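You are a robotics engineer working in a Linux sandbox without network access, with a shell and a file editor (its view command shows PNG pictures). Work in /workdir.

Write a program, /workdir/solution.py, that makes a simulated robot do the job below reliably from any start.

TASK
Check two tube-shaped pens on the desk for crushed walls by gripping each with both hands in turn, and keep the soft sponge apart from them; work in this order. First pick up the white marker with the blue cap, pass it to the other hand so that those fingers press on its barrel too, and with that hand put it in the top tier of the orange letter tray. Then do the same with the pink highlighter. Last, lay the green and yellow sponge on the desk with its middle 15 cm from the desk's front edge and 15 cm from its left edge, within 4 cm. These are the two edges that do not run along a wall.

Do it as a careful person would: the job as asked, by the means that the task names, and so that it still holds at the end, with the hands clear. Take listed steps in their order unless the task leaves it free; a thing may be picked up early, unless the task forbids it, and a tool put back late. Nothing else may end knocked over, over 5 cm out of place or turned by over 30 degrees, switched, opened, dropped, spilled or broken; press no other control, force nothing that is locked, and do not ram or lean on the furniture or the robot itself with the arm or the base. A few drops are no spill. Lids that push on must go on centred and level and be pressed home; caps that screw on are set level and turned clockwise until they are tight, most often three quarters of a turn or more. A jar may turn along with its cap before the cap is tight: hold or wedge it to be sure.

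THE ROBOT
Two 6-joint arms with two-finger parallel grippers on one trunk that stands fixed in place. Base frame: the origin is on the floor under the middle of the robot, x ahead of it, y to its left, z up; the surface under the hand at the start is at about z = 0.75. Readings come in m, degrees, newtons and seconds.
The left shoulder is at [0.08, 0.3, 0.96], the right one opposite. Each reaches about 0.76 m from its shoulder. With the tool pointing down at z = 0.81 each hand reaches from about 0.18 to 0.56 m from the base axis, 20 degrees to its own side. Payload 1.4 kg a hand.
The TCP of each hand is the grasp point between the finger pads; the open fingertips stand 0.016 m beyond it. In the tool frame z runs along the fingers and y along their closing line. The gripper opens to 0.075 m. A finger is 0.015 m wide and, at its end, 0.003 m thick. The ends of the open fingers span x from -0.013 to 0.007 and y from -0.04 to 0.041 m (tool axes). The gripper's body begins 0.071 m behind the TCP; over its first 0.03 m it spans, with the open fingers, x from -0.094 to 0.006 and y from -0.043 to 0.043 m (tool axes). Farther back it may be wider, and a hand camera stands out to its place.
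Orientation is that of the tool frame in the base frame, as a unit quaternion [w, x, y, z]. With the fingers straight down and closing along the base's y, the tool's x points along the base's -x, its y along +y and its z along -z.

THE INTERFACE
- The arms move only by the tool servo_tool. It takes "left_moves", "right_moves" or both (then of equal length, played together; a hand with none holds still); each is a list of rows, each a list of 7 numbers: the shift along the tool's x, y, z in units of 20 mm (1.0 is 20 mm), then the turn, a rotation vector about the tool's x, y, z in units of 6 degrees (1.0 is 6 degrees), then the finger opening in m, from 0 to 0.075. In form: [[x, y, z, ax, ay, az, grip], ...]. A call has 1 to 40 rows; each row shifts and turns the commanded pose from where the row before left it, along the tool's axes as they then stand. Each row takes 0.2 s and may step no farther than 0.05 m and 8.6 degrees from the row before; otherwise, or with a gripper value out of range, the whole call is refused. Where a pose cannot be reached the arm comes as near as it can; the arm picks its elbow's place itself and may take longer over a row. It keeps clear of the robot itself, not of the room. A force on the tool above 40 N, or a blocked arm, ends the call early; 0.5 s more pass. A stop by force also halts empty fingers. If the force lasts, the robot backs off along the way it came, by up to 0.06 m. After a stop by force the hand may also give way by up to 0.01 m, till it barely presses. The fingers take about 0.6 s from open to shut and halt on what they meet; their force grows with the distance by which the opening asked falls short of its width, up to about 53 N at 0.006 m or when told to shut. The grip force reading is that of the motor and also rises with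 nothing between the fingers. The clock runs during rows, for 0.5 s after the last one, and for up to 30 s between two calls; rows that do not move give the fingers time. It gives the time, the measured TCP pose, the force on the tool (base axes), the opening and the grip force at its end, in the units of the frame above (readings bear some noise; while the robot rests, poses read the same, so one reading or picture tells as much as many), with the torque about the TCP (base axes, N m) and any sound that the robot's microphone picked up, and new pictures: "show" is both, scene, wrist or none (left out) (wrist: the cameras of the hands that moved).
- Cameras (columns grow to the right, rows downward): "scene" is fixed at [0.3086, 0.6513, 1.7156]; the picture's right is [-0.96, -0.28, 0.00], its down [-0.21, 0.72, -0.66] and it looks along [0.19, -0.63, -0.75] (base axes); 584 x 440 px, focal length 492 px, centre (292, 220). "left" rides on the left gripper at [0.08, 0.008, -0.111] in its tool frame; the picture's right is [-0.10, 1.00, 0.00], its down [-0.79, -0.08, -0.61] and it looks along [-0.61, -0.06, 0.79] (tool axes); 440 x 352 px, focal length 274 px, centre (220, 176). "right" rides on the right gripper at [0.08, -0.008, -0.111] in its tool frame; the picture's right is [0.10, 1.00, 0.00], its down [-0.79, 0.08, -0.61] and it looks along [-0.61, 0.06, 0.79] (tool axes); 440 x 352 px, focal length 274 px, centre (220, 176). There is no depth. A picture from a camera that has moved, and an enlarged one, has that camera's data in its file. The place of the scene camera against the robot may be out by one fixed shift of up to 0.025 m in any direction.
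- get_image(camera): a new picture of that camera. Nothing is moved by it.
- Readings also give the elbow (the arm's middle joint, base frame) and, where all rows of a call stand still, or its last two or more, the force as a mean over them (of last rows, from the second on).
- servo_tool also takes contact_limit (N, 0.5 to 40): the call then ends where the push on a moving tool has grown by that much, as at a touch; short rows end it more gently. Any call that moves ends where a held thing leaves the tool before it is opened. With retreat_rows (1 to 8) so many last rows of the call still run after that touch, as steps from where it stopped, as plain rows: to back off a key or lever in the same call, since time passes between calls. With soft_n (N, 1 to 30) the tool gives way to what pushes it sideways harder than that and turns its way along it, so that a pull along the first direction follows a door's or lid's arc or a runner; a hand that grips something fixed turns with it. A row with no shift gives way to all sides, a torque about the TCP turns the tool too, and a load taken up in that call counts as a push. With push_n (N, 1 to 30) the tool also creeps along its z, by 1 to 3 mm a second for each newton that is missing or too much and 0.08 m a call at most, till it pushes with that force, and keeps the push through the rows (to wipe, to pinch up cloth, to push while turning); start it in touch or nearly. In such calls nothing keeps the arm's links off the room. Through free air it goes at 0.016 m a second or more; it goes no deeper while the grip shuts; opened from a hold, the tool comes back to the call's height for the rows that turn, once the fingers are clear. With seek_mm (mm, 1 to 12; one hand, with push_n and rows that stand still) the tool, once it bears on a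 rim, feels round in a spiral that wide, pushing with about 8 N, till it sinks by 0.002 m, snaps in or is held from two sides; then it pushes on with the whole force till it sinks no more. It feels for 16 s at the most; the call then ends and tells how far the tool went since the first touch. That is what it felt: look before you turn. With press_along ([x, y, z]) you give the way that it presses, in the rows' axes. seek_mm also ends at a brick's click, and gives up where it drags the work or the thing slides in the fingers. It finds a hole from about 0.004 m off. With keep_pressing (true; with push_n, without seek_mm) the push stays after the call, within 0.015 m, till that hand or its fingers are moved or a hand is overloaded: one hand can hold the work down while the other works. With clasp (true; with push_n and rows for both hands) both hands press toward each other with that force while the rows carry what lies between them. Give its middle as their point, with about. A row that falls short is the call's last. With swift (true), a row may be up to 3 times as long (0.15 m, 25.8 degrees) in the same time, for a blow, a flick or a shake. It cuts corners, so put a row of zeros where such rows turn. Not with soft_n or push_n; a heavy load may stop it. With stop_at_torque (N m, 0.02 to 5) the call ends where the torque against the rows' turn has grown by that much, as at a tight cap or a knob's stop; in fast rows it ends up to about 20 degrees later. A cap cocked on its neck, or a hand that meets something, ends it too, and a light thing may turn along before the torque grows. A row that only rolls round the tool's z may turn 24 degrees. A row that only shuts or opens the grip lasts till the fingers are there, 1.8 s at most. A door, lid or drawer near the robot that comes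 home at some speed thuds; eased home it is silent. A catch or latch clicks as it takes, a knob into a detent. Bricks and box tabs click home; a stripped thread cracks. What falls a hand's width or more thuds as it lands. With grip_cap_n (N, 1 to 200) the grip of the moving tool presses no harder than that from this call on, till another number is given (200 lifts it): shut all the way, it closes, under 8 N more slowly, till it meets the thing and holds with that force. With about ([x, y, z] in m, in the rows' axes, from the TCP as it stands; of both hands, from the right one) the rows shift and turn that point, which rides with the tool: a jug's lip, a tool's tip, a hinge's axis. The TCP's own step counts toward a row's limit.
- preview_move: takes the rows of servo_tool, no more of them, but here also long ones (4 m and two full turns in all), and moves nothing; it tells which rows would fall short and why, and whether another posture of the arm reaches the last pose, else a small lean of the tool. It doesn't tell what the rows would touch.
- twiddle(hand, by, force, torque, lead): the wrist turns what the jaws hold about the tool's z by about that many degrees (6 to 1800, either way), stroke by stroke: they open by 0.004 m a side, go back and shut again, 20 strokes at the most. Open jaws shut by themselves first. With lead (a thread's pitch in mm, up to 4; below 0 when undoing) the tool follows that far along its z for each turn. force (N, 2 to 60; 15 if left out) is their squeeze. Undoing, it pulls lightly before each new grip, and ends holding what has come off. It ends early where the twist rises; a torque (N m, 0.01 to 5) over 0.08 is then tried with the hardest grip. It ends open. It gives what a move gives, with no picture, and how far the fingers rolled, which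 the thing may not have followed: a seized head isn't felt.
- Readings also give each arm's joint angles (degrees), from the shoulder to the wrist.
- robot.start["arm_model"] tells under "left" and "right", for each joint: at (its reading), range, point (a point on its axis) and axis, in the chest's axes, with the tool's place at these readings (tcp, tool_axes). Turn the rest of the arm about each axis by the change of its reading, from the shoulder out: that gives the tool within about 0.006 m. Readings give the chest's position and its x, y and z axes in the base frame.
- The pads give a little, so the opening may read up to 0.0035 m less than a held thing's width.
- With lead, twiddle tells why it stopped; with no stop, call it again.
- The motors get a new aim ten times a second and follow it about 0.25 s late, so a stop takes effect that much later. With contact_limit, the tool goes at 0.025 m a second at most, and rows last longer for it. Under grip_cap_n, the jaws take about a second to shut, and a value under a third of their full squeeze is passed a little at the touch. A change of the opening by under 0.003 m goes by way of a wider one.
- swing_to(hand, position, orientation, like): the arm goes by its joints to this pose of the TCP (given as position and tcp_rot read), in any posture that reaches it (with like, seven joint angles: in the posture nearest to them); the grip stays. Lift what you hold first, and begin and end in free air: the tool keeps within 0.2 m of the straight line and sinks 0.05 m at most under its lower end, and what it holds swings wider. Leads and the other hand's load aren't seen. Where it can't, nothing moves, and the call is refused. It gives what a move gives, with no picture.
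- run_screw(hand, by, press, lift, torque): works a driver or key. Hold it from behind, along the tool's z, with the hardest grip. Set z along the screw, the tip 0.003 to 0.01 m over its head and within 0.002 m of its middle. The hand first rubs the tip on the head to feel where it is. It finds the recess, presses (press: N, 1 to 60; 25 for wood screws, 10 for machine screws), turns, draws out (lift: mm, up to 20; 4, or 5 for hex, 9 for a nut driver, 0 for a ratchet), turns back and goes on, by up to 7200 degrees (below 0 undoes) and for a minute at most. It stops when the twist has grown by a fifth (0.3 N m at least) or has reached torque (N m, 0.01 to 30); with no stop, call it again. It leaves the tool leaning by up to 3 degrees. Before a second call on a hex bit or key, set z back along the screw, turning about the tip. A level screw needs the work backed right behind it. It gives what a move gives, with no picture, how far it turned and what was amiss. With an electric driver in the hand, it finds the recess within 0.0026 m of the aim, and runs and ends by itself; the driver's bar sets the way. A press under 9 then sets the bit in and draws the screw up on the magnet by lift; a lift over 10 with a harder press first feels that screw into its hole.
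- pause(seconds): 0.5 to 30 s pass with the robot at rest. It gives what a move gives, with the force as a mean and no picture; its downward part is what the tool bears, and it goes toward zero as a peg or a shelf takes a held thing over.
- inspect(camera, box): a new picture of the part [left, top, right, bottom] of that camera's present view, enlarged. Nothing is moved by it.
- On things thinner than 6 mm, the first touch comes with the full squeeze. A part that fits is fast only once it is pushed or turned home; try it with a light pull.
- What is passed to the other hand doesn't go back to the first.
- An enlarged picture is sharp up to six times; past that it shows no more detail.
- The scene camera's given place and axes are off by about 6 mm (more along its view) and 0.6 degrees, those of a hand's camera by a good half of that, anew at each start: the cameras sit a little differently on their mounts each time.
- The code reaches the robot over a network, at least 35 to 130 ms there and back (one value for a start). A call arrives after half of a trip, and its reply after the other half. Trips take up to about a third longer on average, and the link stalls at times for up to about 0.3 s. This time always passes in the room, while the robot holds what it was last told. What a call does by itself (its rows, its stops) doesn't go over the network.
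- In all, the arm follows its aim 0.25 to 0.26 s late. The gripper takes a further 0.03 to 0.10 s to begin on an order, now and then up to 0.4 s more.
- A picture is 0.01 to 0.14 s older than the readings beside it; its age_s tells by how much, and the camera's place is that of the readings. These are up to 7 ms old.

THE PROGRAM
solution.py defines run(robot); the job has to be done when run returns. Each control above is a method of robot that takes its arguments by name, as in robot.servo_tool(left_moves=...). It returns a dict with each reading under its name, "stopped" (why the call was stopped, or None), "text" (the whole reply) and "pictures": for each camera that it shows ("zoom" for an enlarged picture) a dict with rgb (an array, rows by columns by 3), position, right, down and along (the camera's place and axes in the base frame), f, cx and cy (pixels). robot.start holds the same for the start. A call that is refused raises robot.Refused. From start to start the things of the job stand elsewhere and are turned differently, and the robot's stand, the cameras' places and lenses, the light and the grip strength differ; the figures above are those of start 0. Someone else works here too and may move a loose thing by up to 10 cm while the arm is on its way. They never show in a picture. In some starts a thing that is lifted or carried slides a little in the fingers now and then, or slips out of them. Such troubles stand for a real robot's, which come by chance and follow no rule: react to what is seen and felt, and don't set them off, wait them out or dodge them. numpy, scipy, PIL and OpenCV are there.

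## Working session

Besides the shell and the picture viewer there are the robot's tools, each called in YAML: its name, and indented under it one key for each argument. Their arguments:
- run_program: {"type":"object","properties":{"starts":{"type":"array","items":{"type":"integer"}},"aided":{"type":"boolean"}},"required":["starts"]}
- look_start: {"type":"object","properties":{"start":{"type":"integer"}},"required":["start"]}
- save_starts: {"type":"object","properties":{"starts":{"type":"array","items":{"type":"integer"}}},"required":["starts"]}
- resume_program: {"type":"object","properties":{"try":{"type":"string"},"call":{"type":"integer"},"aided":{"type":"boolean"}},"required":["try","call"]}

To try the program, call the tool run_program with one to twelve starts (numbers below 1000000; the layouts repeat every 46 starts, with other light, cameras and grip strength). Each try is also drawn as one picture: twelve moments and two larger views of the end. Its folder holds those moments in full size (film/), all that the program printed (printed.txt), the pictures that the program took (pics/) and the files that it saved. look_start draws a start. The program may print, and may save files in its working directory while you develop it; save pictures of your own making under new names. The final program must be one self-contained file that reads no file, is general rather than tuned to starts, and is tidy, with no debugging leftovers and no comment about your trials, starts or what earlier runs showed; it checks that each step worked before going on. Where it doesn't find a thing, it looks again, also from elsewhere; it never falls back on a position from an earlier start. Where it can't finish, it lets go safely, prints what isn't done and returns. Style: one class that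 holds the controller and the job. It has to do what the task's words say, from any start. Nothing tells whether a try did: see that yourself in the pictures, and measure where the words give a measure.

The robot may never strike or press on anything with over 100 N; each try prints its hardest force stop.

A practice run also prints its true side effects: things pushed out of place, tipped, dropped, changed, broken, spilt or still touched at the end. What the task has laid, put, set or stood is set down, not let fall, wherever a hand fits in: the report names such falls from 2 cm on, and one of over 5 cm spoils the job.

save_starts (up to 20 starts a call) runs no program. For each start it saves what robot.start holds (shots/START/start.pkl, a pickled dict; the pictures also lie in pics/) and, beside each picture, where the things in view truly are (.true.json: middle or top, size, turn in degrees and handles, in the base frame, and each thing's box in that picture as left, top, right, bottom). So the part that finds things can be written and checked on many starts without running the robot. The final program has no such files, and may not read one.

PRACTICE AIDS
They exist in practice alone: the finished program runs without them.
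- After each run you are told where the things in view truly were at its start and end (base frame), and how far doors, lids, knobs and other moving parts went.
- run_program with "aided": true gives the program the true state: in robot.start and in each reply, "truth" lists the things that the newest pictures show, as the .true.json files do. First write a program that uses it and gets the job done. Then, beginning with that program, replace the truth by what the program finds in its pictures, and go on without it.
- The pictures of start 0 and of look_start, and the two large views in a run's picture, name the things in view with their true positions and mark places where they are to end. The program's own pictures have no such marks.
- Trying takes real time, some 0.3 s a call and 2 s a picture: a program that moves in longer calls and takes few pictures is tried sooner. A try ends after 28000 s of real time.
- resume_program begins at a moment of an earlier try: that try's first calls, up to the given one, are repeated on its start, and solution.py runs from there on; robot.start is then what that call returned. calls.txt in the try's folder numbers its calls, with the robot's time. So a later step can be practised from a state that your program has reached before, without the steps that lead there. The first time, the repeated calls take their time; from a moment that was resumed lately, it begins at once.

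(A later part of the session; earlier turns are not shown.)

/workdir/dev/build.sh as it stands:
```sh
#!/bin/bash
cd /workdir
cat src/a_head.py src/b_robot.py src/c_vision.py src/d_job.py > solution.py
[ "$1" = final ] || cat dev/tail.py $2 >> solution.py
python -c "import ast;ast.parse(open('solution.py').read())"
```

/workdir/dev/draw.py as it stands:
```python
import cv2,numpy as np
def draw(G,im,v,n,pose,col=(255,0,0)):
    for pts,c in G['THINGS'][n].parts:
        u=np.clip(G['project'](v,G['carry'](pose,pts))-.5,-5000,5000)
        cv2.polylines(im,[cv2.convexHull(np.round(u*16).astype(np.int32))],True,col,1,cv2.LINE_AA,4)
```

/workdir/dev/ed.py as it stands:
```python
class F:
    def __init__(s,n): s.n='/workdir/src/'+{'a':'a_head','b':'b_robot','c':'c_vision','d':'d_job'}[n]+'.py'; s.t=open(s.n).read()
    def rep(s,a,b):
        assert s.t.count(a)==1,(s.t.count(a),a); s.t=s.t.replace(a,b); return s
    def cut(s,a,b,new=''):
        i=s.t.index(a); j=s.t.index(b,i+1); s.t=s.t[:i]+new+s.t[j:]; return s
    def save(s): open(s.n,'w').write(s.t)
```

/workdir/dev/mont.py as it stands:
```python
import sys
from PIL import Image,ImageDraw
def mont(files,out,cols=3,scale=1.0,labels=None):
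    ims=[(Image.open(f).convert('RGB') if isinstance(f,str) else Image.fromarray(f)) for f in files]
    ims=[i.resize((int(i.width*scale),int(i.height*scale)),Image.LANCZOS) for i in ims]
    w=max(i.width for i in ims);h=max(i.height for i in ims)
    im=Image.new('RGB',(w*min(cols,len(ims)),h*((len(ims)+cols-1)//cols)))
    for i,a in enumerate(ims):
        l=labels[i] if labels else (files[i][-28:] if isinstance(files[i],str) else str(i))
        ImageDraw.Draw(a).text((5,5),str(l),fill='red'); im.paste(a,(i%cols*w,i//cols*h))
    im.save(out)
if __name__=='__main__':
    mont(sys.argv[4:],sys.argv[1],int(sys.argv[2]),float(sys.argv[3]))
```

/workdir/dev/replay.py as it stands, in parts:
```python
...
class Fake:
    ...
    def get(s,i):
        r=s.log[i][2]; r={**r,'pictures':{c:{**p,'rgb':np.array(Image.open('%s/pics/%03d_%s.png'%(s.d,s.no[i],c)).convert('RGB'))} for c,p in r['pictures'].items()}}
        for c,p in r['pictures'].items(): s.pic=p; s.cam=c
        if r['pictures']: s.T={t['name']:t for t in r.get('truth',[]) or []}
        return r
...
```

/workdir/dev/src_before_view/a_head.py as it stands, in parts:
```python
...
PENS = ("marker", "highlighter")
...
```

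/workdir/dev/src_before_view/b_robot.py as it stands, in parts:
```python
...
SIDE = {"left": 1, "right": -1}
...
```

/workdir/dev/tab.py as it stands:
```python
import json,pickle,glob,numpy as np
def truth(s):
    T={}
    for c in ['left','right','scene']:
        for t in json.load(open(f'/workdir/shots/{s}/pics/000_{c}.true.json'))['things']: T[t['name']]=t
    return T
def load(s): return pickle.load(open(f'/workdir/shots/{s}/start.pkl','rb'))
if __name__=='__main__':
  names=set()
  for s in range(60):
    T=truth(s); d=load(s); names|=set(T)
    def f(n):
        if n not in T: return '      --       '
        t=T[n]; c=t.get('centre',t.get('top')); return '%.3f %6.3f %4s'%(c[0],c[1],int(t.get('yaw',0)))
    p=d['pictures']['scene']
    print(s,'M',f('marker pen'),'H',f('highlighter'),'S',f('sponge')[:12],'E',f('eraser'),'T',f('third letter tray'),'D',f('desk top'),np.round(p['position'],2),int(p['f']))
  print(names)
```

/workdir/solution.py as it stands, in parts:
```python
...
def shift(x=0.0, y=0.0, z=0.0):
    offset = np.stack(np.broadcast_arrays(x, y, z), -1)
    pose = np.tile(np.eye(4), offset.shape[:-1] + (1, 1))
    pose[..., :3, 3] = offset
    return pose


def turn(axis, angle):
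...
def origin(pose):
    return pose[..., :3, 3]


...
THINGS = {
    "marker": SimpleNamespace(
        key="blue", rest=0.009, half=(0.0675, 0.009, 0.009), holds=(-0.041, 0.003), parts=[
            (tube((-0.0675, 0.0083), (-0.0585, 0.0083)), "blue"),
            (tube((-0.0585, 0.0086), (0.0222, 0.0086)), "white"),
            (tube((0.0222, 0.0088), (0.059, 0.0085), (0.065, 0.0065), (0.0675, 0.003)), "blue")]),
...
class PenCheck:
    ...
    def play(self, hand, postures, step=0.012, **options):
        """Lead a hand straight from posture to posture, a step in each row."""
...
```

View /workdir/runs/031_start143/film.png

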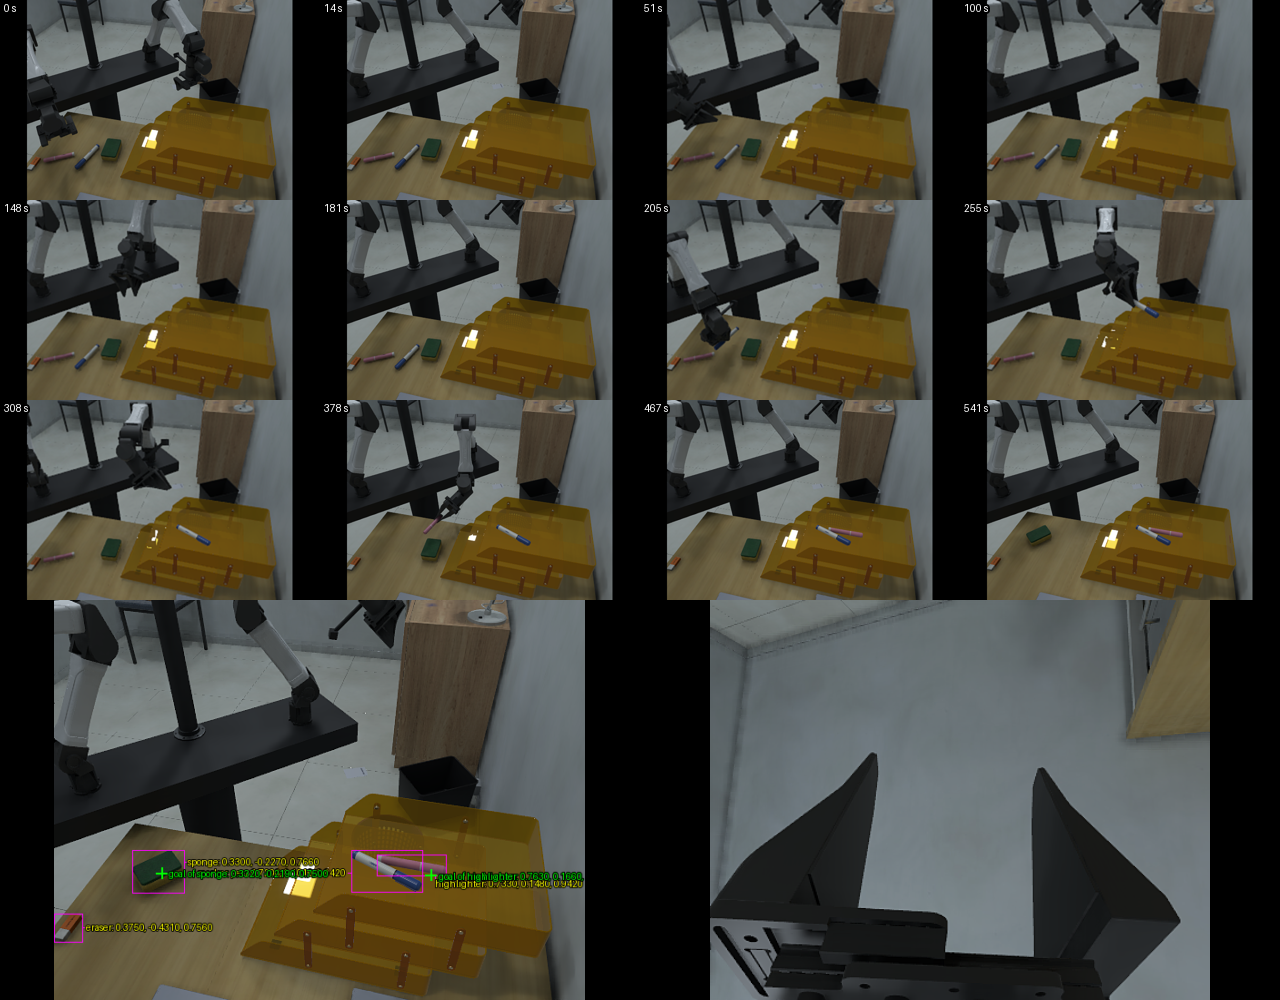

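```bash
cd /workdir; python - <<'E'
import sys; sys.path.insert(0,'dev')
from ed import F
f=F('d')
f.rep('lane = 0.03 * SIDE','lane = 0.04 * SIDE')
f.rep('''                  ("laying the sponge at its place", self.lay_sponge)]
''','''                  ("laying the sponge at its place", self.lay_sponge)]
        steps += [(f"seeing that the {pen} has stayed", self.check_pen, pen) for pen in PENS]
''')
f.save()
E
dev/build.sh dev
```

```text
(no output)
```

run_program:
  starts: [144,145,146,147,148,150,151,152,153,154,155,162]
  aided: true

```text
start 144: the program ran to its end; ended at 482 s after 178 calls; force stops 0; side effects: none; picture: runs/032_start144/film.png
truly, at the start (base frame, m): marker pen middle [0.508, -0.148, 0.759], turned -171.0 degrees; third letter tray top [0.811, 0.274, 0.934], turned -46.0 degrees; highlighter middle [0.351, -0.205, 0.758], turned -47.0 degrees; sponge middle [0.414, -0.014, 0.766]; eraser middle [0.422, -0.323, 0.756], turned -45.0 degrees; lower front tray link middle [0.675, 0.141, 0.825], turned to 0.0 degrees (shut 0.0, open 39.0); upper front tray link middle [0.728, 0.193, 0.914], turned to 0.0 degrees (shut 0.0, open 39.0); three-tier letter tray middle [0.704, 0.169, 0.784], turned -46.0 degrees; second tray tier middle [0.774, 0.237, 0.856], turned to 0.0 degrees (shut 0.0, open 39.0); lower rear tray link middle [0.797, 0.26, 0.825], turned to 0.0 degrees (shut 0.0, open 39.0); third tray tier middle [0.827, 0.289, 0.945], turned to 0.0 degrees (shut 0.0, open 39.0)
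truly, at the end (base frame, m): marker pen middle [0.767, 0.204, 0.944], turned 15.0 degrees; third letter tray top [0.811, 0.274, 0.934], turned -46.0 degrees; highlighter middle [0.752, 0.253, 0.942], turned 37.0 degrees; sponge middle [0.366, -0.191, 0.766]; desk top top [0.929, -0.271, 0.75], turned -45.0 degrees
truly, parts that move: lower front tray link turns from 0 (shut) to 39 (open) degrees: 0 at the start, 0 to 0 on the way, 0 at the end; upper front tray link turns from 0 (shut) to 39 (open) degrees: 0 at the start, 0 to 0 on the way, 0 at the end; second tray tier turns from 0 (shut) to 39 (open) degrees: 0 at the start, 0 to 0 on the way, 0 at the end; lower rear tray link turns from 0 (shut) to 39 (open) degrees: 0 at the start, 0 to 0 on the way, 0 at the end; third tray tier turns from 0 (shut) to 39 (open) degrees: 0 at the start, 0 to 0 on the way, 0 at the end; upper rear tray link turns from 0 (shut) to 39 (open) degrees: 0 at the start, 0 to 0 on the way, 0 at the end; voucher file cover turns from 101 (shut) to 0 (open) degrees: -0 at the start, -0 to -0 on the way, -0 at the end; bill file cover turns from 101 (shut) to 0 (open) degrees: -0 at the start, -0 to -0 on the way, -0 at the end
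All done.

start 145: the program ran to its end; ended at 468 s after 172 calls; force stops 0; side effects: none; picture: runs/032_start145/film.png
truly, at the start (base frame, m): marker pen middle [0.322, -0.119, 0.759], turned 44.0 degrees; third letter tray top [0.773, 0.241, 0.934], turned -46.0 degrees; highlighter middle [0.392, -0.184, 0.758], turned 154.0 degrees; sponge middle [0.441, 0.04, 0.766]; desk top top [0.894, -0.306, 0.75], turned -45.0 degrees; eraser middle [0.384, -0.356, 0.756], turned -45.0 degrees; lower front tray link middle [0.637, 0.108, 0.825], turned to 0.0 degrees (shut 0.0, open 39.0); upper front tray link middle [0.69, 0.16, 0.914], turned to 0.0 degrees (shut 0.0, open 39.0); three-tier letter tray middle [0.666, 0.137, 0.784], turned -46.0 degrees; second tray tier middle [0.735, 0.205, 0.856], turned to 0.0 degrees (shut 0.0, open 39.0); lower rear tray link middle [0.759, 0.228, 0.825], turned to 0.0 degrees (shut 0.0, open 39.0); third tray tier middle [0.789, 0.257, 0.945], turned to 0.0 degrees (shut 0.0, open 39.0); upper rear tray link middle [0.812, 0.28, 0.914], turned to 0.0 degrees (shut 0.0, open 39.0); voucher file cover middle [0.818, -0.282, 0.752], turned to -0.0 degrees (shut 101.0, open 0.0)
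truly, at the end (base frame, m): marker pen middle [0.738, 0.164, 0.942], turned 17.0 degrees; third letter tray top [0.772, 0.241, 0.934], turned -46.0 degrees; highlighter middle [0.683, 0.209, 0.943], turned 35.0 degrees; sponge middle [0.326, -0.23, 0.766]; desk top top [0.894, -0.306, 0.75], turned -45.0 degrees; eraser middle [0.384, -0.356, 0.756], turned -45.0 degrees
truly, parts that move: lower front tray link turns from 0 (shut) to 39 (open) degrees: 0 at the start, 0 to 0 on the way, 0 at the end; upper front tray link turns from 0 (shut) to 39 (open) degrees: 0 at the start, 0 to 0 on the way, 0 at the end; second tray tier turns from 0 (shut) to 39 (open) degrees: 0 at the start, 0 to 0 on the way, 0 at the end; lower rear tray link turns from 0 (shut) to 39 (open) degrees: 0 at the start, 0 to 0 on the way, 0 at the end; third tray tier turns from 0 (shut) to 39 (open) degrees: 0 at the start, 0 to 0 on the way, 0 at the end; upper rear tray link turns from 0 (shut) to 39 (open) degrees: 0 at the start, 0 to 0 on the way, 0 at the end; voucher file cover turns from 101 (shut) to 0 (open) degrees: -0 at the start, -0 to -0 on the way, -0 at the end; bill file cover turns from 101 (shut) to 0 (open) degrees: -0 at the start, -0 to -0 on the way, -0 at the end
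All done.

start 146: the program ran to its end; ended at 487 s after 186 calls; force stops 0; side effects: none; picture: runs/032_start146/film.png
truly, at the start (base frame, m): marker pen middle [0.434, -0.098, 0.759], turned -88.0 degrees; third letter tray top [0.784, 0.23, 0.934], turned -46.0 degrees; highlighter middle [0.372, -0.225, 0.758], turned 121.0 degrees; sponge middle [0.453, 0.028, 0.766]; desk top top [0.894, -0.306, 0.75], turned -45.0 degrees; eraser middle [0.396, -0.368, 0.756], turned -45.0 degrees; lower front tray link middle [0.648, 0.097, 0.825], turned to 0.0 degrees (shut 0.0, open 39.0); upper front tray link middle [0.701, 0.149, 0.914], turned to 0.0 degrees (shut 0.0, open 39.0); three-tier letter tray middle [0.678, 0.126, 0.784], turned -46.0 degrees; second tray tier middle [0.747, 0.193, 0.856], turned to 0.0 degrees (shut 0.0, open 39.0); lower rear tray link middle [0.77, 0.217, 0.825], turned to 0.0 degrees (shut 0.0, open 39.0); third tray tier middle [0.8, 0.246, 0.945], turned to 0.0 degrees (shut 0.0, open 39.0); upper rear tray link middle [0.823, 0.269, 0.914], turned to 0.0 degrees (shut 0.0, open 39.0); voucher file cover middle [0.818, -0.282, 0.752], turned to -0.0 degrees (shut 101.0, open 0.0)
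truly, at the end (base frame, m): marker pen middle [0.758, 0.137, 0.943], turned 15.0 degrees; third letter tray top [0.784, 0.23, 0.934], turned -46.0 degrees; highlighter middle [0.709, 0.194, 0.943], turned 37.0 degrees; sponge middle [0.325, -0.233, 0.766]; desk top top [0.894, -0.306, 0.75], turned -45.0 degrees; eraser middle [0.396, -0.368, 0.756], turned -45.0 degrees
truly, parts that move: lower front tray link turns from 0 (shut) to 39 (open) degrees: 0 at the start, 0 to 0 on the way, 0 at the end; upper front tray link turns from 0 (shut) to 39 (open) degrees: 0 at the start, 0 to 0 on the way, 0 at the end; second tray tier turns from 0 (shut) to 39 (open) degrees: 0 at the start, 0 to 0 on the way, 0 at the end; lower rear tray link turns from 0 (shut) to 39 (open) degrees: 0 at the start, 0 to 0 on the way, 0 at the end; third tray tier turns from 0 (shut) to 39 (open) degrees: 0 at the start, 0 to 0 on the way, 0 at the end; upper rear tray link turns from 0 (shut) to 39 (open) degrees: 0 at the start, 0 to 0 on the way, 0 at the end; voucher file cover turns from 101 (shut) to 0 (open) degrees: -0 at the start, -0 to -0 on the way, -0 at the end; bill file cover turns from 101 (shut) to 0 (open) degrees: -0 at the start, -0 to -0 on the way, -0 at the end
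All done.

start 147: the program ran to its end; ended at 482 s after 191 calls; force stops 0; side effects: none; picture: runs/032_start147/film.png
truly, at the start (base frame, m): marker pen middle [0.494, -0.199, 0.759], turned -78.0 degrees; third letter tray top [0.783, 0.16, 0.934], turned -46.0 degrees; highlighter middle [0.257, -0.201, 0.758], turned 62.0 degrees; sponge middle [0.394, -0.064, 0.766]; desk top top [0.894, -0.377, 0.75], turned -45.0 degrees; eraser middle [0.395, -0.437, 0.756], turned -45.0 degrees; lower front tray link middle [0.648, 0.027, 0.825], turned to 0.0 degrees (shut 0.0, open 39.0); upper front tray link middle [0.701, 0.079, 0.914], turned to 0.0 degrees (shut 0.0, open 39.0); second tray tier middle [0.746, 0.123, 0.856], turned to 0.0 degrees (shut 0.0, open 39.0); three-tier letter tray middle [0.677, 0.056, 0.784], turned -46.0 degrees; lower rear tray link middle [0.77, 0.147, 0.825], turned to 0.0 degrees (shut 0.0, open 39.0); third tray tier middle [0.799, 0.176, 0.945], turned to 0.0 degrees (shut 0.0, open 39.0); upper rear tray link middle [0.823, 0.199, 0.914], turned to 0.0 degrees (shut 0.0, open 39.0); voucher file cover middle [0.818, -0.353, 0.752], turned to -0.0 degrees (shut 101.0, open 0.0)
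truly, at the end (base frame, m): marker pen middle [0.749, 0.07, 0.942], turned 6.0 degrees; third letter tray top [0.783, 0.16, 0.934], turned -46.0 degrees; highlighter middle [0.702, 0.125, 0.943], turned 25.0 degrees; sponge middle [0.337, -0.301, 0.766]; desk top top [0.894, -0.377, 0.75], turned -45.0 degrees; eraser middle [0.395, -0.437, 0.756], turned -45.0 degrees
truly, parts that move: lower front tray link turns from 0 (shut) to 39 (open) degrees: 0 at the start, 0 to 0 on the way, 0 at the end; upper front tray link turns from 0 (shut) to 39 (open) degrees: 0 at the start, 0 to 0 on the way, 0 at the end; second tray tier turns from 0 (shut) to 39 (open) degrees: 0 at the start, 0 to 0 on the way, 0 at the end; lower rear tray link turns from 0 (shut) to 39 (open) degrees: 0 at the start, 0 to 0 on the way, 0 at the end; third tray tier turns from 0 (shut) to 39 (open) degrees: 0 at the start, 0 to 0 on the way, 0 at the end; upper rear tray link turns from 0 (shut) to 39 (open) degrees: 0 at the start, 0 to 0 on the way, 0 at the end; voucher file cover turns from 101 (shut) to 0 (open) degrees: -0 at the start, -0 to -0 on the way, -0 at the end; bill file cover turns from 101 (shut) to 0 (open) degrees: -0 at the start, -0 to -0 on the way, -0 at the end
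Trouble in laying the sponge at its place: the right hand missed the sponge
All done.

start 148: the program ran to its end; ended at 469 s after 176 calls; force stops 0; side effects: none; picture: runs/032_start148/film.png
truly, at the start (base frame, m): marker pen middle [0.522, -0.276, 0.759], turned 140.0 degrees; third letter tray top [0.778, 0.18, 0.934], turned -46.0 degrees; highlighter middle [0.428, -0.334, 0.758], turned -144.0 degrees; sponge middle [0.397, -0.043, 0.766]; desk top top [0.894, -0.306, 0.75], turned -45.0 degrees; eraser middle [0.39, -0.416, 0.756], turned -45.0 degrees; lower front tray link middle [0.643, 0.047, 0.825], turned to 0.0 degrees (shut 0.0, open 39.0); upper front tray link middle [0.696, 0.1, 0.914], turned to 0.0 degrees (shut 0.0, open 39.0); three-tier letter tray middle [0.672, 0.076, 0.784], turned -46.0 degrees; second tray tier middle [0.741, 0.144, 0.856], turned to 0.0 degrees (shut 0.0, open 39.0); lower rear tray link middle [0.765, 0.167, 0.825], turned to 0.0 degrees (shut 0.0, open 39.0); third tray tier middle [0.794, 0.196, 0.945], turned to 0.0 degrees (shut 0.0, open 39.0); upper rear tray link middle [0.818, 0.219, 0.914], turned to 0.0 degrees (shut 0.0, open 39.0); voucher file cover middle [0.818, -0.282, 0.752], turned to -0.0 degrees (shut 101.0, open 0.0)
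truly, at the end (base frame, m): marker pen middle [0.756, 0.095, 0.943], turned 14.0 degrees; third letter tray top [0.778, 0.181, 0.934], turned -46.0 degrees; highlighter middle [0.705, 0.152, 0.943], turned 24.0 degrees; sponge middle [0.331, -0.226, 0.766]; desk top top [0.894, -0.306, 0.75], turned -45.0 degrees; eraser middle [0.39, -0.416, 0.756], turned -45.0 degrees
truly, parts that move: lower front tray link turns from 0 (shut) to 39 (open) degrees: 0 at the start, 0 to 0 on the way, 0 at the end; upper front tray link turns from 0 (shut) to 39 (open) degrees: 0 at the start, 0 to 0 on the way, 0 at the end; second tray tier turns from 0 (shut) to 39 (open) degrees: 0 at the start, 0 to 0 on the way, 0 at the end; lower rear tray link turns from 0 (shut) to 39 (open) degrees: 0 at the start, 0 to 0 on the way, 0 at the end; third tray tier turns from 0 (shut) to 39 (open) degrees: 0 at the start, 0 to 0 on the way, 0 at the end; upper rear tray link turns from 0 (shut) to 39 (open) degrees: 0 at the start, 0 to 0 on the way, 0 at the end; voucher file cover turns from 101 (shut) to 0 (open) degrees: -0 at the start, -0 to -0 on the way, -0 at the end; voucher file spine turns from 90 (shut) to 0 (open) degrees: 0 at the start, 0 to 0 on the way, 0 at the end
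All done.

start 150: the program ran to its end; ended at 471 s after 175 calls; force stops 0; side effects: none; picture: runs/032_start150/film.png
truly, at the start (base frame, m): marker pen middle [0.481, -0.236, 0.759], turned 25.0 degrees; third letter tray top [0.715, 0.118, 0.934], turned -46.0 degrees; highlighter middle [0.279, -0.24, 0.758], turned 54.0 degrees; sponge middle [0.436, -0.141, 0.766]; eraser middle [0.327, -0.479, 0.756], turned -45.0 degrees; lower front tray link middle [0.58, -0.016, 0.825], turned to 0.0 degrees (shut 0.0, open 39.0); upper front tray link middle [0.633, 0.037, 0.914], turned to 0.0 degrees (shut 0.0, open 39.0); second tray tier middle [0.678, 0.081, 0.856], turned to 0.0 degrees (shut 0.0, open 39.0); lower rear tray link middle [0.702, 0.104, 0.825], turned to 0.0 degrees (shut 0.0, open 39.0); three-tier letter tray middle [0.609, 0.013, 0.784], turned -46.0 degrees; third tray tier middle [0.731, 0.133, 0.945], turned to 0.0 degrees (shut 0.0, open 39.0); upper rear tray link middle [0.755, 0.156, 0.914], turned to 0.0 degrees (shut 0.0, open 39.0); voucher file cover middle [0.783, -0.318, 0.752], turned to -0.0 degrees (shut 101.0, open 0.0)
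truly, at the end (base frame, m): marker pen middle [0.704, 0.047, 0.943], turned 23.0 degrees; third letter tray top [0.715, 0.118, 0.934], turned -45.0 degrees; highlighter middle [0.657, 0.096, 0.943], turned 25.0 degrees; sponge middle [0.292, -0.264, 0.766]; desk top top [0.858, -0.342, 0.75], turned -45.0 degrees; eraser middle [0.327, -0.479, 0.756], turned -45.0 degrees
truly, parts that move: lower front tray link turns from 0 (shut) to 39 (open) degrees: 0 at the start, 0 to 0 on the way, 0 at the end; upper front tray link turns from 0 (shut) to 39 (open) degrees: 0 at the start, 0 to 0 on the way, 0 at the end; second tray tier turns from 0 (shut) to 39 (open) degrees: 0 at the start, 0 to 0 on the way, 0 at the end; lower rear tray link turns from 0 (shut) to 39 (open) degrees: 0 at the start, 0 to 0 on the way, 0 at the end; third tray tier turns from 0 (shut) to 39 (open) degrees: 0 at the start, 0 to 0 on the way, 0 at the end; upper rear tray link turns from 0 (shut) to 39 (open) degrees: 0 at the start, 0 to 0 on the way, 0 at the end; voucher file cover turns from 101 (shut) to 0 (open) degrees: -0 at the start, -0 to -0 on the way, -0 at the end; bill file cover turns from 101 (shut) to 0 (open) degrees: -0 at the start, -0 to -0 on the way, -0 at the end
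All done.

start 151: the program ran to its end; ended at 464 s after 172 calls; force stops 0; side effects: none; picture: runs/032_start151/film.png
truly, at the start (base frame, m): marker pen middle [0.446, -0.182, 0.759], turned 45.0 degrees; third letter tray top [0.82, 0.265, 0.934], turned -46.0 degrees; highlighter middle [0.537, -0.221, 0.758], turned -39.0 degrees; sponge middle [0.422, -0.042, 0.766]; eraser middle [0.431, -0.332, 0.756], turned -45.0 degrees; lower front tray link middle [0.684, 0.131, 0.825], turned to 0.0 degrees (shut 0.0, open 39.0); upper front tray link middle [0.738, 0.184, 0.914], turned to 0.0 degrees (shut 0.0, open 39.0); three-tier letter tray middle [0.714, 0.16, 0.784], turned -46.0 degrees; second tray tier middle [0.783, 0.228, 0.856], turned to 0.0 degrees (shut 0.0, open 39.0); lower rear tray link middle [0.806, 0.251, 0.825], turned to 0.0 degrees (shut 0.0, open 39.0); third tray tier middle [0.836, 0.28, 0.945], turned to 0.0 degrees (shut 0.0, open 39.0)
truly, at the end (base frame, m): marker pen middle [0.784, 0.198, 0.942], turned 21.0 degrees; third letter tray top [0.82, 0.265, 0.934], turned -46.0 degrees; highlighter middle [0.743, 0.251, 0.943], turned 36.0 degrees; sponge middle [0.374, -0.193, 0.766]; desk top top [0.929, -0.271, 0.75], turned -45.0 degrees
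truly, parts that move: lower front tray link turns from 0 (shut) to 39 (open) degrees: 0 at the start, 0 to 0 on the way, 0 at the end; upper front tray link turns from 0 (shut) to 39 (open) degrees: 0 at the start, 0 to 0 on the way, 0 at the end; second tray tier turns from 0 (shut) to 39 (open) degrees: 0 at the start, 0 to 0 on the way, 0 at the end; lower rear tray link turns from 0 (shut) to 39 (open) degrees: 0 at the start, 0 to 0 on the way, 0 at the end; third tray tier turns from 0 (shut) to 39 (open) degrees: 0 at the start, 0 to 0 on the way, 0 at the end; upper rear tray link turns from 0 (shut) to 39 (open) degrees: 0 at the start, 0 to 0 on the way, 0 at the end; voucher file cover turns from 101 (shut) to 0 (open) degrees: -0 at the start, -0 to -0 on the way, -0 at the end; bill file cover turns from 101 (shut) to 0 (open) degrees: -0 at the start, -0 to -0 on the way, -0 at the end
All done.

start 152: the program ran to its end; ended at 493 s after 182 calls; force stops 0; side effects: none; picture: runs/032_start152/film.png
truly, at the start (base frame, m): marker pen middle [0.558, -0.226, 0.759], turned 12.0 degrees; third letter tray top [0.774, 0.169, 0.934], turned -46.0 degrees; highlighter middle [0.342, -0.194, 0.758], turned 56.0 degrees; sponge middle [0.44, -0.055, 0.766]; desk top top [0.894, -0.377, 0.75], turned -45.0 degrees; eraser middle [0.385, -0.428, 0.756], turned -45.0 degrees; lower front tray link middle [0.638, 0.036, 0.825], turned to 0.0 degrees (shut 0.0, open 39.0); upper front tray link middle [0.692, 0.088, 0.914], turned to 0.0 degrees (shut 0.0, open 39.0); second tray tier middle [0.737, 0.133, 0.856], turned to 0.0 degrees (shut 0.0, open 39.0); three-tier letter tray middle [0.668, 0.065, 0.784], turned -46.0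 degrees; lower rear tray link middle [0.76, 0.156, 0.825], turned to 0.0 degrees (shut 0.0, open 39.0); third tray tier middle [0.79, 0.185, 0.945], turned to 0.0 degrees (shut 0.0, open 39.0); upper rear tray link middle [0.814, 0.208, 0.914], turned to 0.0 degrees (shut 0.0, open 39.0); voucher file cover middle [0.818, -0.353, 0.752], turned to -0.0 degrees (shut 101.0, open 0.0)
truly, at the end (base frame, m): marker pen middle [0.747, 0.089, 0.942], turned 22.0 degrees; third letter tray top [0.774, 0.169, 0.934], turned -46.0 degrees; highlighter middle [0.701, 0.136, 0.943], turned 26.0 degrees; sponge middle [0.33, -0.3, 0.766]; desk top top [0.894, -0.377, 0.75], turned -45.0 degrees
truly, parts that move: lower front tray link turns from 0 (shut) to 39 (open) degrees: 0 at the start, 0 to 0 on the way, 0 at the end; upper front tray link turns from 0 (shut) to 39 (open) degrees: 0 at the start, 0 to 0 on the way, 0 at the end; second tray tier turns from 0 (shut) to 39 (open) degrees: 0 at the start, 0 to 0 on the way, 0 at the end; lower rear tray link turns from 0 (shut) to 39 (open) degrees: 0 at the start, 0 to 0 on the way, 0 at the end; third tray tier turns from 0 (shut) to 39 (open) degrees: 0 at the start, 0 to 0 on the way, 0 at the end; upper rear tray link turns from 0 (shut) to 39 (open) degrees: 0 at the start, 0 to 0 on the way, 0 at the end; voucher file cover turns from 101 (shut) to 0 (open) degrees: -0 at the start, -0 to -0 on the way, -0 at the end; bill file cover turns from 101 (shut) to 0 (open) degrees: -0 at the start, -0 to -0 on the way, -0 at the end
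All done.

start 153: the program ran to its end; ended at 511 s after 195 calls; force stops 0; side effects: none; picture: runs/032_start153/film.png
truly, at the start (base frame, m): marker pen middle [0.45, -0.193, 0.759], turned 159.0 degrees; third letter tray top [0.725, 0.127, 0.934], turned -46.0 degrees; highlighter middle [0.21, -0.218, 0.758], turned 43.0 degrees; sponge middle [0.37, -0.07, 0.766]; eraser middle [0.337, -0.47, 0.756], turned -45.0 degrees; upper front tray link middle [0.643, 0.046, 0.914], turned to 0.0 degrees (shut 0.0, open 39.0); lower front tray link middle [0.59, -0.006, 0.825], turned to 0.0 degrees (shut 0.0, open 39.0); second tray tier middle [0.688, 0.091, 0.856], turned to 0.0 degrees (shut 0.0, open 39.0); lower rear tray link middle [0.712, 0.114, 0.825], turned to 0.0 degrees (shut 0.0, open 39.0); three-tier letter tray middle [0.619, 0.023, 0.784], turned -46.0 degrees; third tray tier middle [0.741, 0.143, 0.945], turned to 0.0 degrees (shut 0.0, open 39.0); upper rear tray link middle [0.765, 0.166, 0.914], turned to 0.0 degrees (shut 0.0, open 39.0); voucher file cover middle [0.783, -0.318, 0.752], turned to -0.0 degrees (shut 101.0, open 0.0)
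truly, at the end (base frame, m): marker pen middle [0.7, 0.053, 0.943], turned 15.0 degrees; third letter tray top [0.725, 0.128, 0.934], turned -46.0 degrees; highlighter middle [0.653, 0.101, 0.942], turned 26.0 degrees; sponge middle [0.3, -0.267, 0.766]; desk top top [0.858, -0.342, 0.75], turned -45.0 degrees; eraser middle [0.337, -0.47, 0.756], turned -45.0 degrees
truly, parts that move: upper front tray link turns from 0 (shut) to 39 (open) degrees: 0 at the start, 0 to 0 on the way, 0 at the end; lower front tray link turns from 0 (shut) to 39 (open) degrees: 0 at the start, 0 to 0 on the way, 0 at the end; second tray tier turns from 0 (shut) to 39 (open) degrees: 0 at the start, 0 to 0 on the way, 0 at the end; lower rear tray link turns from 0 (shut) to 39 (open) degrees: 0 at the start, 0 to 0 on the way, 0 at the end; third tray tier turns from 0 (shut) to 39 (open) degrees: 0 at the start, 0 to 0 on the way, 0 at the end; upper rear tray link turns from 0 (shut) to 39 (open) degrees: 0 at the start, 0 to 0 on the way, 0 at the end; voucher file cover turns from 101 (shut) to 0 (open) degrees: -0 at the start, -0 to -0 on the way, -0 at the end; bill file cover turns from 101 (shut) to 0 (open) degrees: -0 at the start, -0 to -0 on the way, -0 at the end
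All done.

start 154: the program ran to its end; ended at 470 s after 175 calls; force stops 0; side effects: none; picture: runs/032_start154/film.png
truly, at the start (base frame, m): marker pen middle [0.494, -0.262, 0.759], turned 32.0 degrees; third letter tray top [0.787, 0.19, 0.934], turned -46.0 degrees; highlighter middle [0.372, -0.216, 0.758], turned 10.0 degrees; sponge middle [0.414, -0.059, 0.766]; eraser middle [0.399, -0.407, 0.756], turned -45.0 degrees; lower front tray link middle [0.652, 0.056, 0.825], turned to 0.0 degrees (shut 0.0, open 39.0); upper front tray link middle [0.705, 0.109, 0.914], turned to 0.0 degrees (shut 0.0, open 39.0); three-tier letter tray middle [0.681, 0.085, 0.784], turned -46.0 degrees; second tray tier middle [0.75, 0.153, 0.856], turned to 0.0 degrees (shut 0.0, open 39.0); lower rear tray link middle [0.774, 0.176, 0.825], turned to 0.0 degrees (shut 0.0, open 39.0); third tray tier middle [0.803, 0.205, 0.945], turned to 0.0 degrees (shut 0.0, open 39.0); upper rear tray link middle [0.827, 0.229, 0.914], turned to 0.0 degrees (shut 0.0, open 39.0)
truly, at the end (base frame, m): marker pen middle [0.762, 0.101, 0.942], turned 7.0 degrees; third letter tray top [0.787, 0.19, 0.934], turned -46.0 degrees; highlighter middle [0.719, 0.159, 0.943], turned 24.0 degrees; sponge middle [0.364, -0.191, 0.766]; desk top top [0.929, -0.271, 0.75], turned -45.0 degrees; eraser middle [0.399, -0.407, 0.756], turned -45.0 degrees
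truly, parts that move: lower front tray link turns from 0 (shut) to 39 (open) degrees: 0 at the start, 0 to 0 on the way, 0 at the end; upper front tray link turns from 0 (shut) to 39 (open) degrees: 0 at the start, 0 to 0 on the way, 0 at the end; second tray tier turns from 0 (shut) to 39 (open) degrees: 0 at the start, 0 to 0 on the way, 0 at the end; lower rear tray link turns from 0 (shut) to 39 (open) degrees: 0 at the start, 0 to 0 on the way, 0 at the end; third tray tier turns from 0 (shut) to 39 (open) degrees: 0 at the start, 0 to 0 on the way, 0 at the end; upper rear tray link turns from 0 (shut) to 39 (open) degrees: 0 at the start, 0 to 0 on the way, 0 at the end; voucher file cover turns from 101 (shut) to 0 (open) degrees: -0 at the start, -0 to -0 on the way, -0 at the end; bill file cover turns from 101 (shut) to 0 (open) degrees: -0 at the start, -0 to -0 on the way, -0 at the end
All done.

start 155: the program ran to its end; ended at 534 s after 199 calls; force stops 0; side effects: none; picture: runs/032_start155/film.png
truly, at the start (base frame, m): marker pen middle [0.548, -0.241, 0.759], turned -136.0 degrees; third letter tray top [0.782, 0.114, 0.934], turned -46.0 degrees; highlighter middle [0.508, -0.378, 0.758], turned 14.0 degrees; sponge middle [0.473, -0.12, 0.766]; eraser middle [0.394, -0.483, 0.756], turned -45.0 degrees; lower front tray link middle [0.647, -0.019, 0.825], turned to 0.0 degrees (shut 0.0, open 39.0); upper front tray link middle [0.7, 0.033, 0.914], turned to 0.0 degrees (shut 0.0, open 39.0); second tray tier middle [0.745, 0.077, 0.856], turned to 0.0 degrees (shut 0.0, open 39.0); three-tier letter tray middle [0.676, 0.01, 0.784], turned -46.0 degrees; lower rear tray link middle [0.769, 0.101, 0.825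], turned to 0.0 degrees (shut 0.0, open 39.0); third tray tier middle [0.798, 0.13, 0.945], turned to 0.0 degrees (shut 0.0, open 39.0); voucher file cover middle [0.818, -0.353, 0.752], turned to -0.0 degrees (shut 101.0, open 0.0)
truly, at the end (base frame, m): marker pen middle [0.748, 0.012, 0.944], turned 4.0 degrees; third letter tray top [0.782, 0.114, 0.934], turned -46.0 degrees; highlighter middle [0.737, 0.061, 0.942], turned 27.0 degrees; sponge middle [0.332, -0.301, 0.766]; eraser middle [0.394, -0.483, 0.756], turned -45.0 degrees
truly, parts that move: lower front tray link turns from 0 (shut) to 39 (open) degrees: 0 at the start, 0 to 0 on the way, 0 at the end; upper front tray link turns from 0 (shut) to 39 (open) degrees: 0 at the start, 0 to 0 on the way, 0 at the end; second tray tier turns from 0 (shut) to 39 (open) degrees: 0 at the start, 0 to 0 on the way, 0 at the end; lower rear tray link turns from 0 (shut) to 39 (open) degrees: 0 at the start, 0 to 0 on the way, 0 at the end; third tray tier turns from 0 (shut) to 39 (open) degrees: 0 at the start, 0 to 0 on the way, 0 at the end; voucher file cover turns from 101 (shut) to 0 (open) degrees: -0 at the start, -0 to -0 on the way, -0 at the end; upper rear tray link turns from 0 (shut) to 39 (open) degrees: 0 at the start, 0 to 0 on the way, 0 at the end; bill file cover turns from 101 (shut) to 0 (open) degrees: -0 at the start, -0 to -0 on the way, -0 at the end
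All done.

start 162: the program ran to its end; ended at 538 s after 199 calls; force stops 0; side effects: none; picture: runs/032_start162/film.png
truly, at the start (base frame, m): marker pen middle [0.468, 0.199, 0.759], turned 86.0 degrees; third letter tray top [0.392, 0.667, 0.934], turned -1.0 degrees; highlighter middle [0.311, 0.077, 0.758], turned -32.0 degrees; sponge middle [0.359, 0.236, 0.766]; desk top top [0.849, 0.366, 0.75], turned 0.0 degrees; lower front tray link middle [0.39, 0.477, 0.825], turned to 0.0 degrees (shut 0.0, open 39.0); three-tier letter tray middle [0.39, 0.518, 0.784], turned -1.0 degrees; second tray tier middle [0.391, 0.615, 0.856], turned to 0.0 degrees (shut 0.0, open 39.0); eraser middle [0.54, -0.03, 0.756], turned 0.0 degrees; third tray tier middle [0.392, 0.689, 0.945], turned to 0.0 degrees (shut 0.0, open 39.0); voucher file cover middle [0.778, 0.329, 0.752], turned to -0.0 degrees (shut 101.0, open 0.0); upper rear tray link middle [0.392, 0.722, 0.914], turned to 0.0 degrees (shut 0.0, open 39.0)
truly, at the end (base frame, m): marker pen middle [0.428, 0.595, 0.942], turned 93.0 degrees; third letter tray top [0.392, 0.667, 0.934], turned 0.0 degrees; highlighter middle [0.341, 0.595, 0.942], turned 90.0 degrees; sponge middle [0.388, 0.027, 0.766]; desk top top [0.849, 0.366, 0.75], turned 0.0 degrees; upper front tray link middle [0.391, 0.552, 0.914], turned to 0.0 degrees (shut 0.0, open 39.0); third tray tier middle [0.392, 0.69, 0.945], turned to 0.0 degrees (shut 0.0, open 39.0); second tray tier middle [0.392, 0.615, 0.856], turned to 0.0 degrees (shut 0.0, open 39.0); lower front tray link middle [0.391, 0.477, 0.825], turned to 0.0 degrees (shut 0.0, open 39.0); upper rear tray link middle [0.393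, 0.723, 0.914], turned to 0.0 degrees (shut 0.0, open 39.0); lower rear tray link middle [0.392, 0.648, 0.825], turned to 0.0 degrees (shut 0.0, open 39.0); three-tier letter tray middle [0.391, 0.518, 0.784], turned 0.0 degrees
truly, parts that move: lower front tray link turns from 0 (shut) to 39 (open) degrees: 0 at the start, 0 to 0 on the way, 0 at the end; second tray tier turns from 0 (shut) to 39 (open) degrees: 0 at the start, 0 to 0 on the way, 0 at the end; third tray tier turns from 0 (shut) to 39 (open) degrees: 0 at the start, 0 to 0 on the way, 0 at the end; voucher file cover turns from 101 (shut) to 0 (open) degrees: -0 at the start, -0 to -0 on the way, -0 at the end; upper rear tray link turns from 0 (shut) to 39 (open) degrees: 0 at the start, 0 to 0 on the way, 0 at the end; upper front tray link turns from 0 (shut) to 39 (open) degrees: 0 at the start, 0 to 0 on the way, 0 at the end; lower rear tray link turns from 0 (shut) to 39 (open) degrees: 0 at the start, 0 to 0 on the way, 0 at the end; bill file cover turns from 101 (shut) to 0 (open) degrees: -0 at the start, -0 to -0 on the way, -0 at the end
All done.
```

```bash
cd /workdir; python dev/sum.py 032; python dev/replay.py 032_start147 148 180 -m | cut -c1-130
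```

```text
032_start144 L6 480s m[-80 -20  10] h[-57  26   8] tray0 sponge[ 1 -4 16] 
032_start145 L7 466s m[-78 -32   8] h[-86  39   9] tray1 sponge[  1 -11  16] 
032_start146 L8 485s m[-83 -49   9] h[-79  26   9] tray0 sponge[  2 -13  16] 
032_start147 L9 480s m[-87 -41   8] h[-83  31   9] tray0 sponge[ 8 -3 16] 
032_start148 L10 467s m[-76 -47   9] h[-73  30   9] tray1 sponge[ 1 -4 16] 
032_start150 L12 468s m[-58 -42   9] h[-57  25   9] tray0 sponge[ 1 -8 16] 
032_start151 L13 462s m[-72 -23   8] h[-65  43   9] tray0 sponge[ 8  0 16] 
032_start152 L14 492s m[-75 -39   8] h[-75  27   9] tray0 sponge[ 3 -7 16] 
032_start153 L15 508s m[-70 -37   9] h[-71  31   8] tray1 sponge[ 8 -4 16] 
032_start154 L16 468s m[-80 -47   8] h[-70  25   9] tray0 sponge[ 0 -6 16] 
032_start155 L17 533s m[-95 -50  10] h[-69  -7   8] tray0 sponge[ 5 -6 16] 
032_start162 L24 537s m[-72 -36   8] h[-72  51   8] tray0 sponge[-5 -2 16] 
148   fit right spon s0.93 v1.00 d [-1  0  0  0  0  0] err [-2  0  0]
148   search right spon s0.93 v1.00 at [391 -63 766] 37 err [-2  0  0]
149 pick.settle r n5 [391 -67 812] moved [  0  -2 -36] F[0 1 2] w74.7/0  
150   fit right spon s0.94 v1.00 d [0 0 0 0 0 0] err [-2  1  0]
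151 pick.settle r n4 [391 -66 803] moved [ 3  0 -3] F[0 0 2] w74.7/0  
152   fit right spon s0.94 v1.00 d [0 0 0 0 0 0] err [-2  1  0]
153 pick.settle r n5 [391 -67 788] moved [  3  -2 -10] F[-1  0  2] w74.7/0  
154   fit right spon s0.94 v1.00 d [ 0 -1  0  0  0  0] err [-1  0  0]
155 pick.settle r n8 [392 -67 767] moved [  5  -2 -17] F[2 1 2] w74.7/0  
156   fit right spon s0.93 v0.99 d [0 0 0 0 0 0] err [-1  0  0]
157 take.grip r n3 [392 -66 766] moved [4 0 6] F[1 2 4] w63.6/4  
157 PRINT Trouble in laying the sponge at its place: the right hand missed the sponge
158 regroup.grip r n3 [390 -63 767] moved [2 3 6] F[3 2 4] w74.7/0  
159 rise.settle r n7 [390 -66 819] moved [ 2  1 59] F[ 0 -1 -3] w74.7/0  
160 stand_aside.travel r n37 [ 143 -528 1080] moved [-249 -466  253] F[ 2 -1  3] w74.7/0  
160 lay_sponge
161   search scene spon s0.95 v0.95 at [393 -63 766] 35 err [-1  1  0]
162   search zoom spon s0.94 v1.00 at [393 -64 766] 35 err [-1  1  0]
162 pick sponge right move
163 pick.travel r n37 [394 -65 850] moved [ 249  463 -229] F[-5 -3  0] w74.7/0  cpu 1.6
164   fit right spon s0.93 v1.00 d [-1  0  0  0  0  1] err [-1  1  0]
164   search right spon s0.93 v1.00 at [392 -64 766] 36 err [-1  0  0]
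165 pick.settle r n5 [392 -68 811] moved [  0  -3 -37] F[ 0 -1  3] w74.7/0  
166   fit right spon s0.94 v1.00 d [0 0 0 0 0 0] err [-1  1  0]
167 pick.settle r n4 [397 -66 805] moved [ 8  1 -1] F[-1 -1  2] w74.7/0  
168   fit right spon s0.94 v1.00 d [ 0 -1  0  0  0  0] err [-1  0  0]
169 pick.settle r n5 [391 -68 786] moved [ -1  -4 -14] F[-7 -4  2] w74.7/0  
170   fit right spon s0.94 v1.00 d [0 1 0 0 0 0] err [-2  1  0]
171 pick.settle r n7 [392 -66 767] moved [  4  -1 -16] F[4 2 1] w74.7/0  
172   fit right spon s0.93 v0.99 d [1 0 0 0 0 0] err [-1  2  0]
173 take.grip r n3 [391 -66 767] moved [4 0 6] F[-3 -3  2] w61.1/5  
174 rise.settle r n7 [392 -67 814] moved [ 5 -1 54] F[ 3  4 -3] w57.3/3  
175   fit right spon s0.98 v0.96 d [-2  0  7  0  2  0] err [-2 -1  3]
175 set_down desk 0.0
176 set_down.travel r n22 [ 336 -300  814] moved [ -56 -238  -10] F[ 6  0 -1] w57.3/4  
177   fit right spon s0.98 v0.97 d [ 0  0  1  0  0 -1] err [-3  1  2]
178 set_down.settle r n4 [ 335 -299  794] moved [  1   0 -23] F[ 0 -1  2] w57.3/4  
179 touch_down.settle r n8 [ 335 -299  767] moved [  4  -2 -25] F[0 0 2] w57.3/3  
180 set_down.touch_down r n2 [ 334 -299  765] moved [ 4 -2  1] F[-2  1  6] w57.3/4  
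```

```bash
cd /workdir; python - <<'E'
import glob,pickle
o=[]
for d in sorted(glob.glob('runs/03[0-2]*')):
    L=pickle.load(open(d+'/log.pkl','rb'))
    for i,l in enumerate(L):
        if l[1].get('grip_cap_n')==5:
            h='left' if 'left_moves' in l[1] else 'right'
            o.append('%.1f>%.1f'%(l[2][h+'_width']*1e3,L[i+1][2][h+'_width']*1e3))
print(o)
E
python dev/replay.py 032_start155 130 175 -m | cut -c1-130 | grep -A19 "put_in_tray high"
```

```text
['57.3>57.3', '55.1>55.1', '57.7>57.7', '58.0>58.0', '58.2>58.2', '58.1>58.1', '57.3>57.3', '56.6>56.2', '58.1>58.1', '56.1>56.1', '60.5>57.0', '58.1>58.0', '56.5>56.5', '58.0>58.0', '58.3>58.3', '59.5>56.2', '63.6>74.7', '61.1>57.3', '57.9>57.9', '56.5>54.8', '58.8>58.8', '58.2>58.2', '56.6>56.6', '58.3>58.3', '56.5>56.5', '58.3>58.3']
132 put_in_tray highlighter
133   fit scene tray s0.97 v0.97 d [0 0 0 0 0 0] err [-3 -1  0] 0
133 set_down tray
134 set_down.travel l n39 [ 638   49 1041] moved [252 229 208] F[-8  5 -3] w14.5/52  cpu 3.4
135   fit scene tray s0.96 v0.96 d [ 0 -1  0  0  0  0] err [-2 -2  0] 0
136 set_down.settle l n11 [687  62 979] moved [ 44  13 -61] F[-13   7  -2] w14.5/52  cpu 3.0
137 touch_down.settle l n9 [687  63 952] moved [ -3  -1 -24] F[ 7 -5  1] w14.5/52  
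138 set_down.touch_down l n3 [688  62 947] moved [ -1  -3 -16] F[ 6 -3  1] w14.5/53  
139 set_down.touch_down l n3 [690  61 946] moved [ 1 -4 -8] F[ 7 -5  2] w14.5/52  
140 set_down.touch_down l n3 [692  61 945] moved [ 3 -5  1] F[ 6 -5  2] w14.5/52  
141 set_down.touch_down l n3 [693  60 944] moved [ 5 -5 10] F[ 5 -4  3] w14.5/52  
142 set_down.touch_down l n3 [695  60 943] moved [ 6 -6 18] F[0 0 4] w14.5/52  
143 set_down.grip l n3 [697  54 947] moved [  9 -11  31] F[ 2 -2  4] w33.3/0  
144 rise.settle l n6 [697  55 962] moved [  9 -10  46] F[ 4 -2 -3] w33.6/0  
145 set_down.settle l n9 [ 643   47 1038] moved [-56 -11  61] F[-3  2 -4] w33.6/0  
146 stand_aside.travel l n40 [ 230  545 1097] moved [-412  497   46] F[3 1 5] w33.6/0  
147 stand_aside.travel l n7 [ 150  531 1082] moved [-78 -15 -16] F[3 0 4] w33.6/0  
148   search scene high s0.79 v0.85 at [733  61 942] 27 err [-4  1  0] 0
149   search zoom high s0.92 v0.95 at [733  61 942] 27 err [-3  0  0] 0
149 measure_desk
```

```bash
cd /workdir; python - <<'E'
import sys; sys.path.insert(0,'dev')
from ed import F
f=F('d')
f.rep('self.play(hand, [self.aim[hand]] * 3, **options)','self.play(hand, [self.aim[hand]] * (3 if opening else 7), **options)')
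f.cut('ROUNDS = 10','# Points at the desk','''ROUNDS = 10
# The merit above which a match counts as the thing itself.
SURE = 0.5
PEN_OPENING, TAKE_OPENING, RELEASE_OPENING = 0.04, 0.05, 0.034
FULL_SQUEEZE, SPONGE_SQUEEZE = 200, 5
# Where the sponge is to lie, in the frame of the desk's free corner.
SPONGE_GOAL = shift(0.15, 0.15, THINGS["sponge"].rest)
SPONGE_TOLERANCE = 0.022
# The point of the sponge on which the arms are calibrated.
LANDMARK = shift(z=0.014)
''')
f.save()
F('a').rep('SPONGE_FROM_EDGES = 0.15\n','').save()
f=F('b')
f.rep('''JOINT_LAG = np''','''# How far friction holds each joint back, and how far its reading may be off.
JOINT_LAG = np''')
f.save()
E
dev/build.sh final; python - <<'E'
import ast,re,collections
src=open('/workdir/solution.py').read(); t=ast.parse(src)
names=collections.Counter(re.findall(r'[A-Za-z_]\w*',src))
for n in ast.walk(t):
    if isinstance(n,(ast.FunctionDef,ast.ClassDef)) and names[n.name]<2: print('unused',n.name)
    if isinstance(n,ast.alias) and names[(n.asname or n.name)]<2: print('import',n.name)
    if isinstance(n,ast.Name) and isinstance(n.ctx,ast.Store) and names[n.id]<2: print('var',n.id)
    if isinstance(n,ast.Attribute) and isinstance(n.ctx,ast.Store) and names[n.attr]<2: print('attr',n.attr)
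    if isinstance(n,ast.FunctionDef):
        st={x.id for x in ast.walk(n) if isinstance(x,ast.Name) and isinstance(x.ctx,ast.Store)}|{a.arg for a in n.args.args}
        ld={x.id for x in ast.walk(n) if isinstance(x,ast.Name) and isinstance(x.ctx,ast.Load)}
        if st-ld-{'_'}: print(n.name,st-ld)
        if n.end_lineno-n.lineno>36: print('long',n.name,n.end_lineno-n.lineno)
print(max(map(len,src.split('\n'))),src.count('\n'))
E
grep -n "0.35, -0.1" solution.py; python - <<'E'
import json,sys,numpy as np
sys.path.insert(0,'/workdir');sys.path.insert(0,'/workdir/dev')
from solution import *
from tab import *
D=json.load(open('/workdir/dev/desks.json'))
o=[]
for s in range(46):
    k=D[str(s)]; C=shift(*k[:3])@turn('z',k[3]-.4)@shift(-1.207/2,-.981/2); T=truth(s); t=T['third letter tray']; Y=shift(*t['top'])@turn('z',t['yaw']+90)
    o.append([*origin(inv(Y)@C)[:2],*origin(C)[:2],*origin(inv(C)@shift(.35,-.1))[:2]])
o=np.array(o);print(o.min(0).round(2),o.max(0).round(2))
E
```

```text
long fit 38
unused __init__
long pick 38
100 1311
1045:        self.where["desk"] = search_desk(views, (0.35, -0.1), angles)
[-0.79  0.12  0.05 -0.33 -0.09  0.02] [-0.71  0.17  0.44 -0.12  0.11  0.35]
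```

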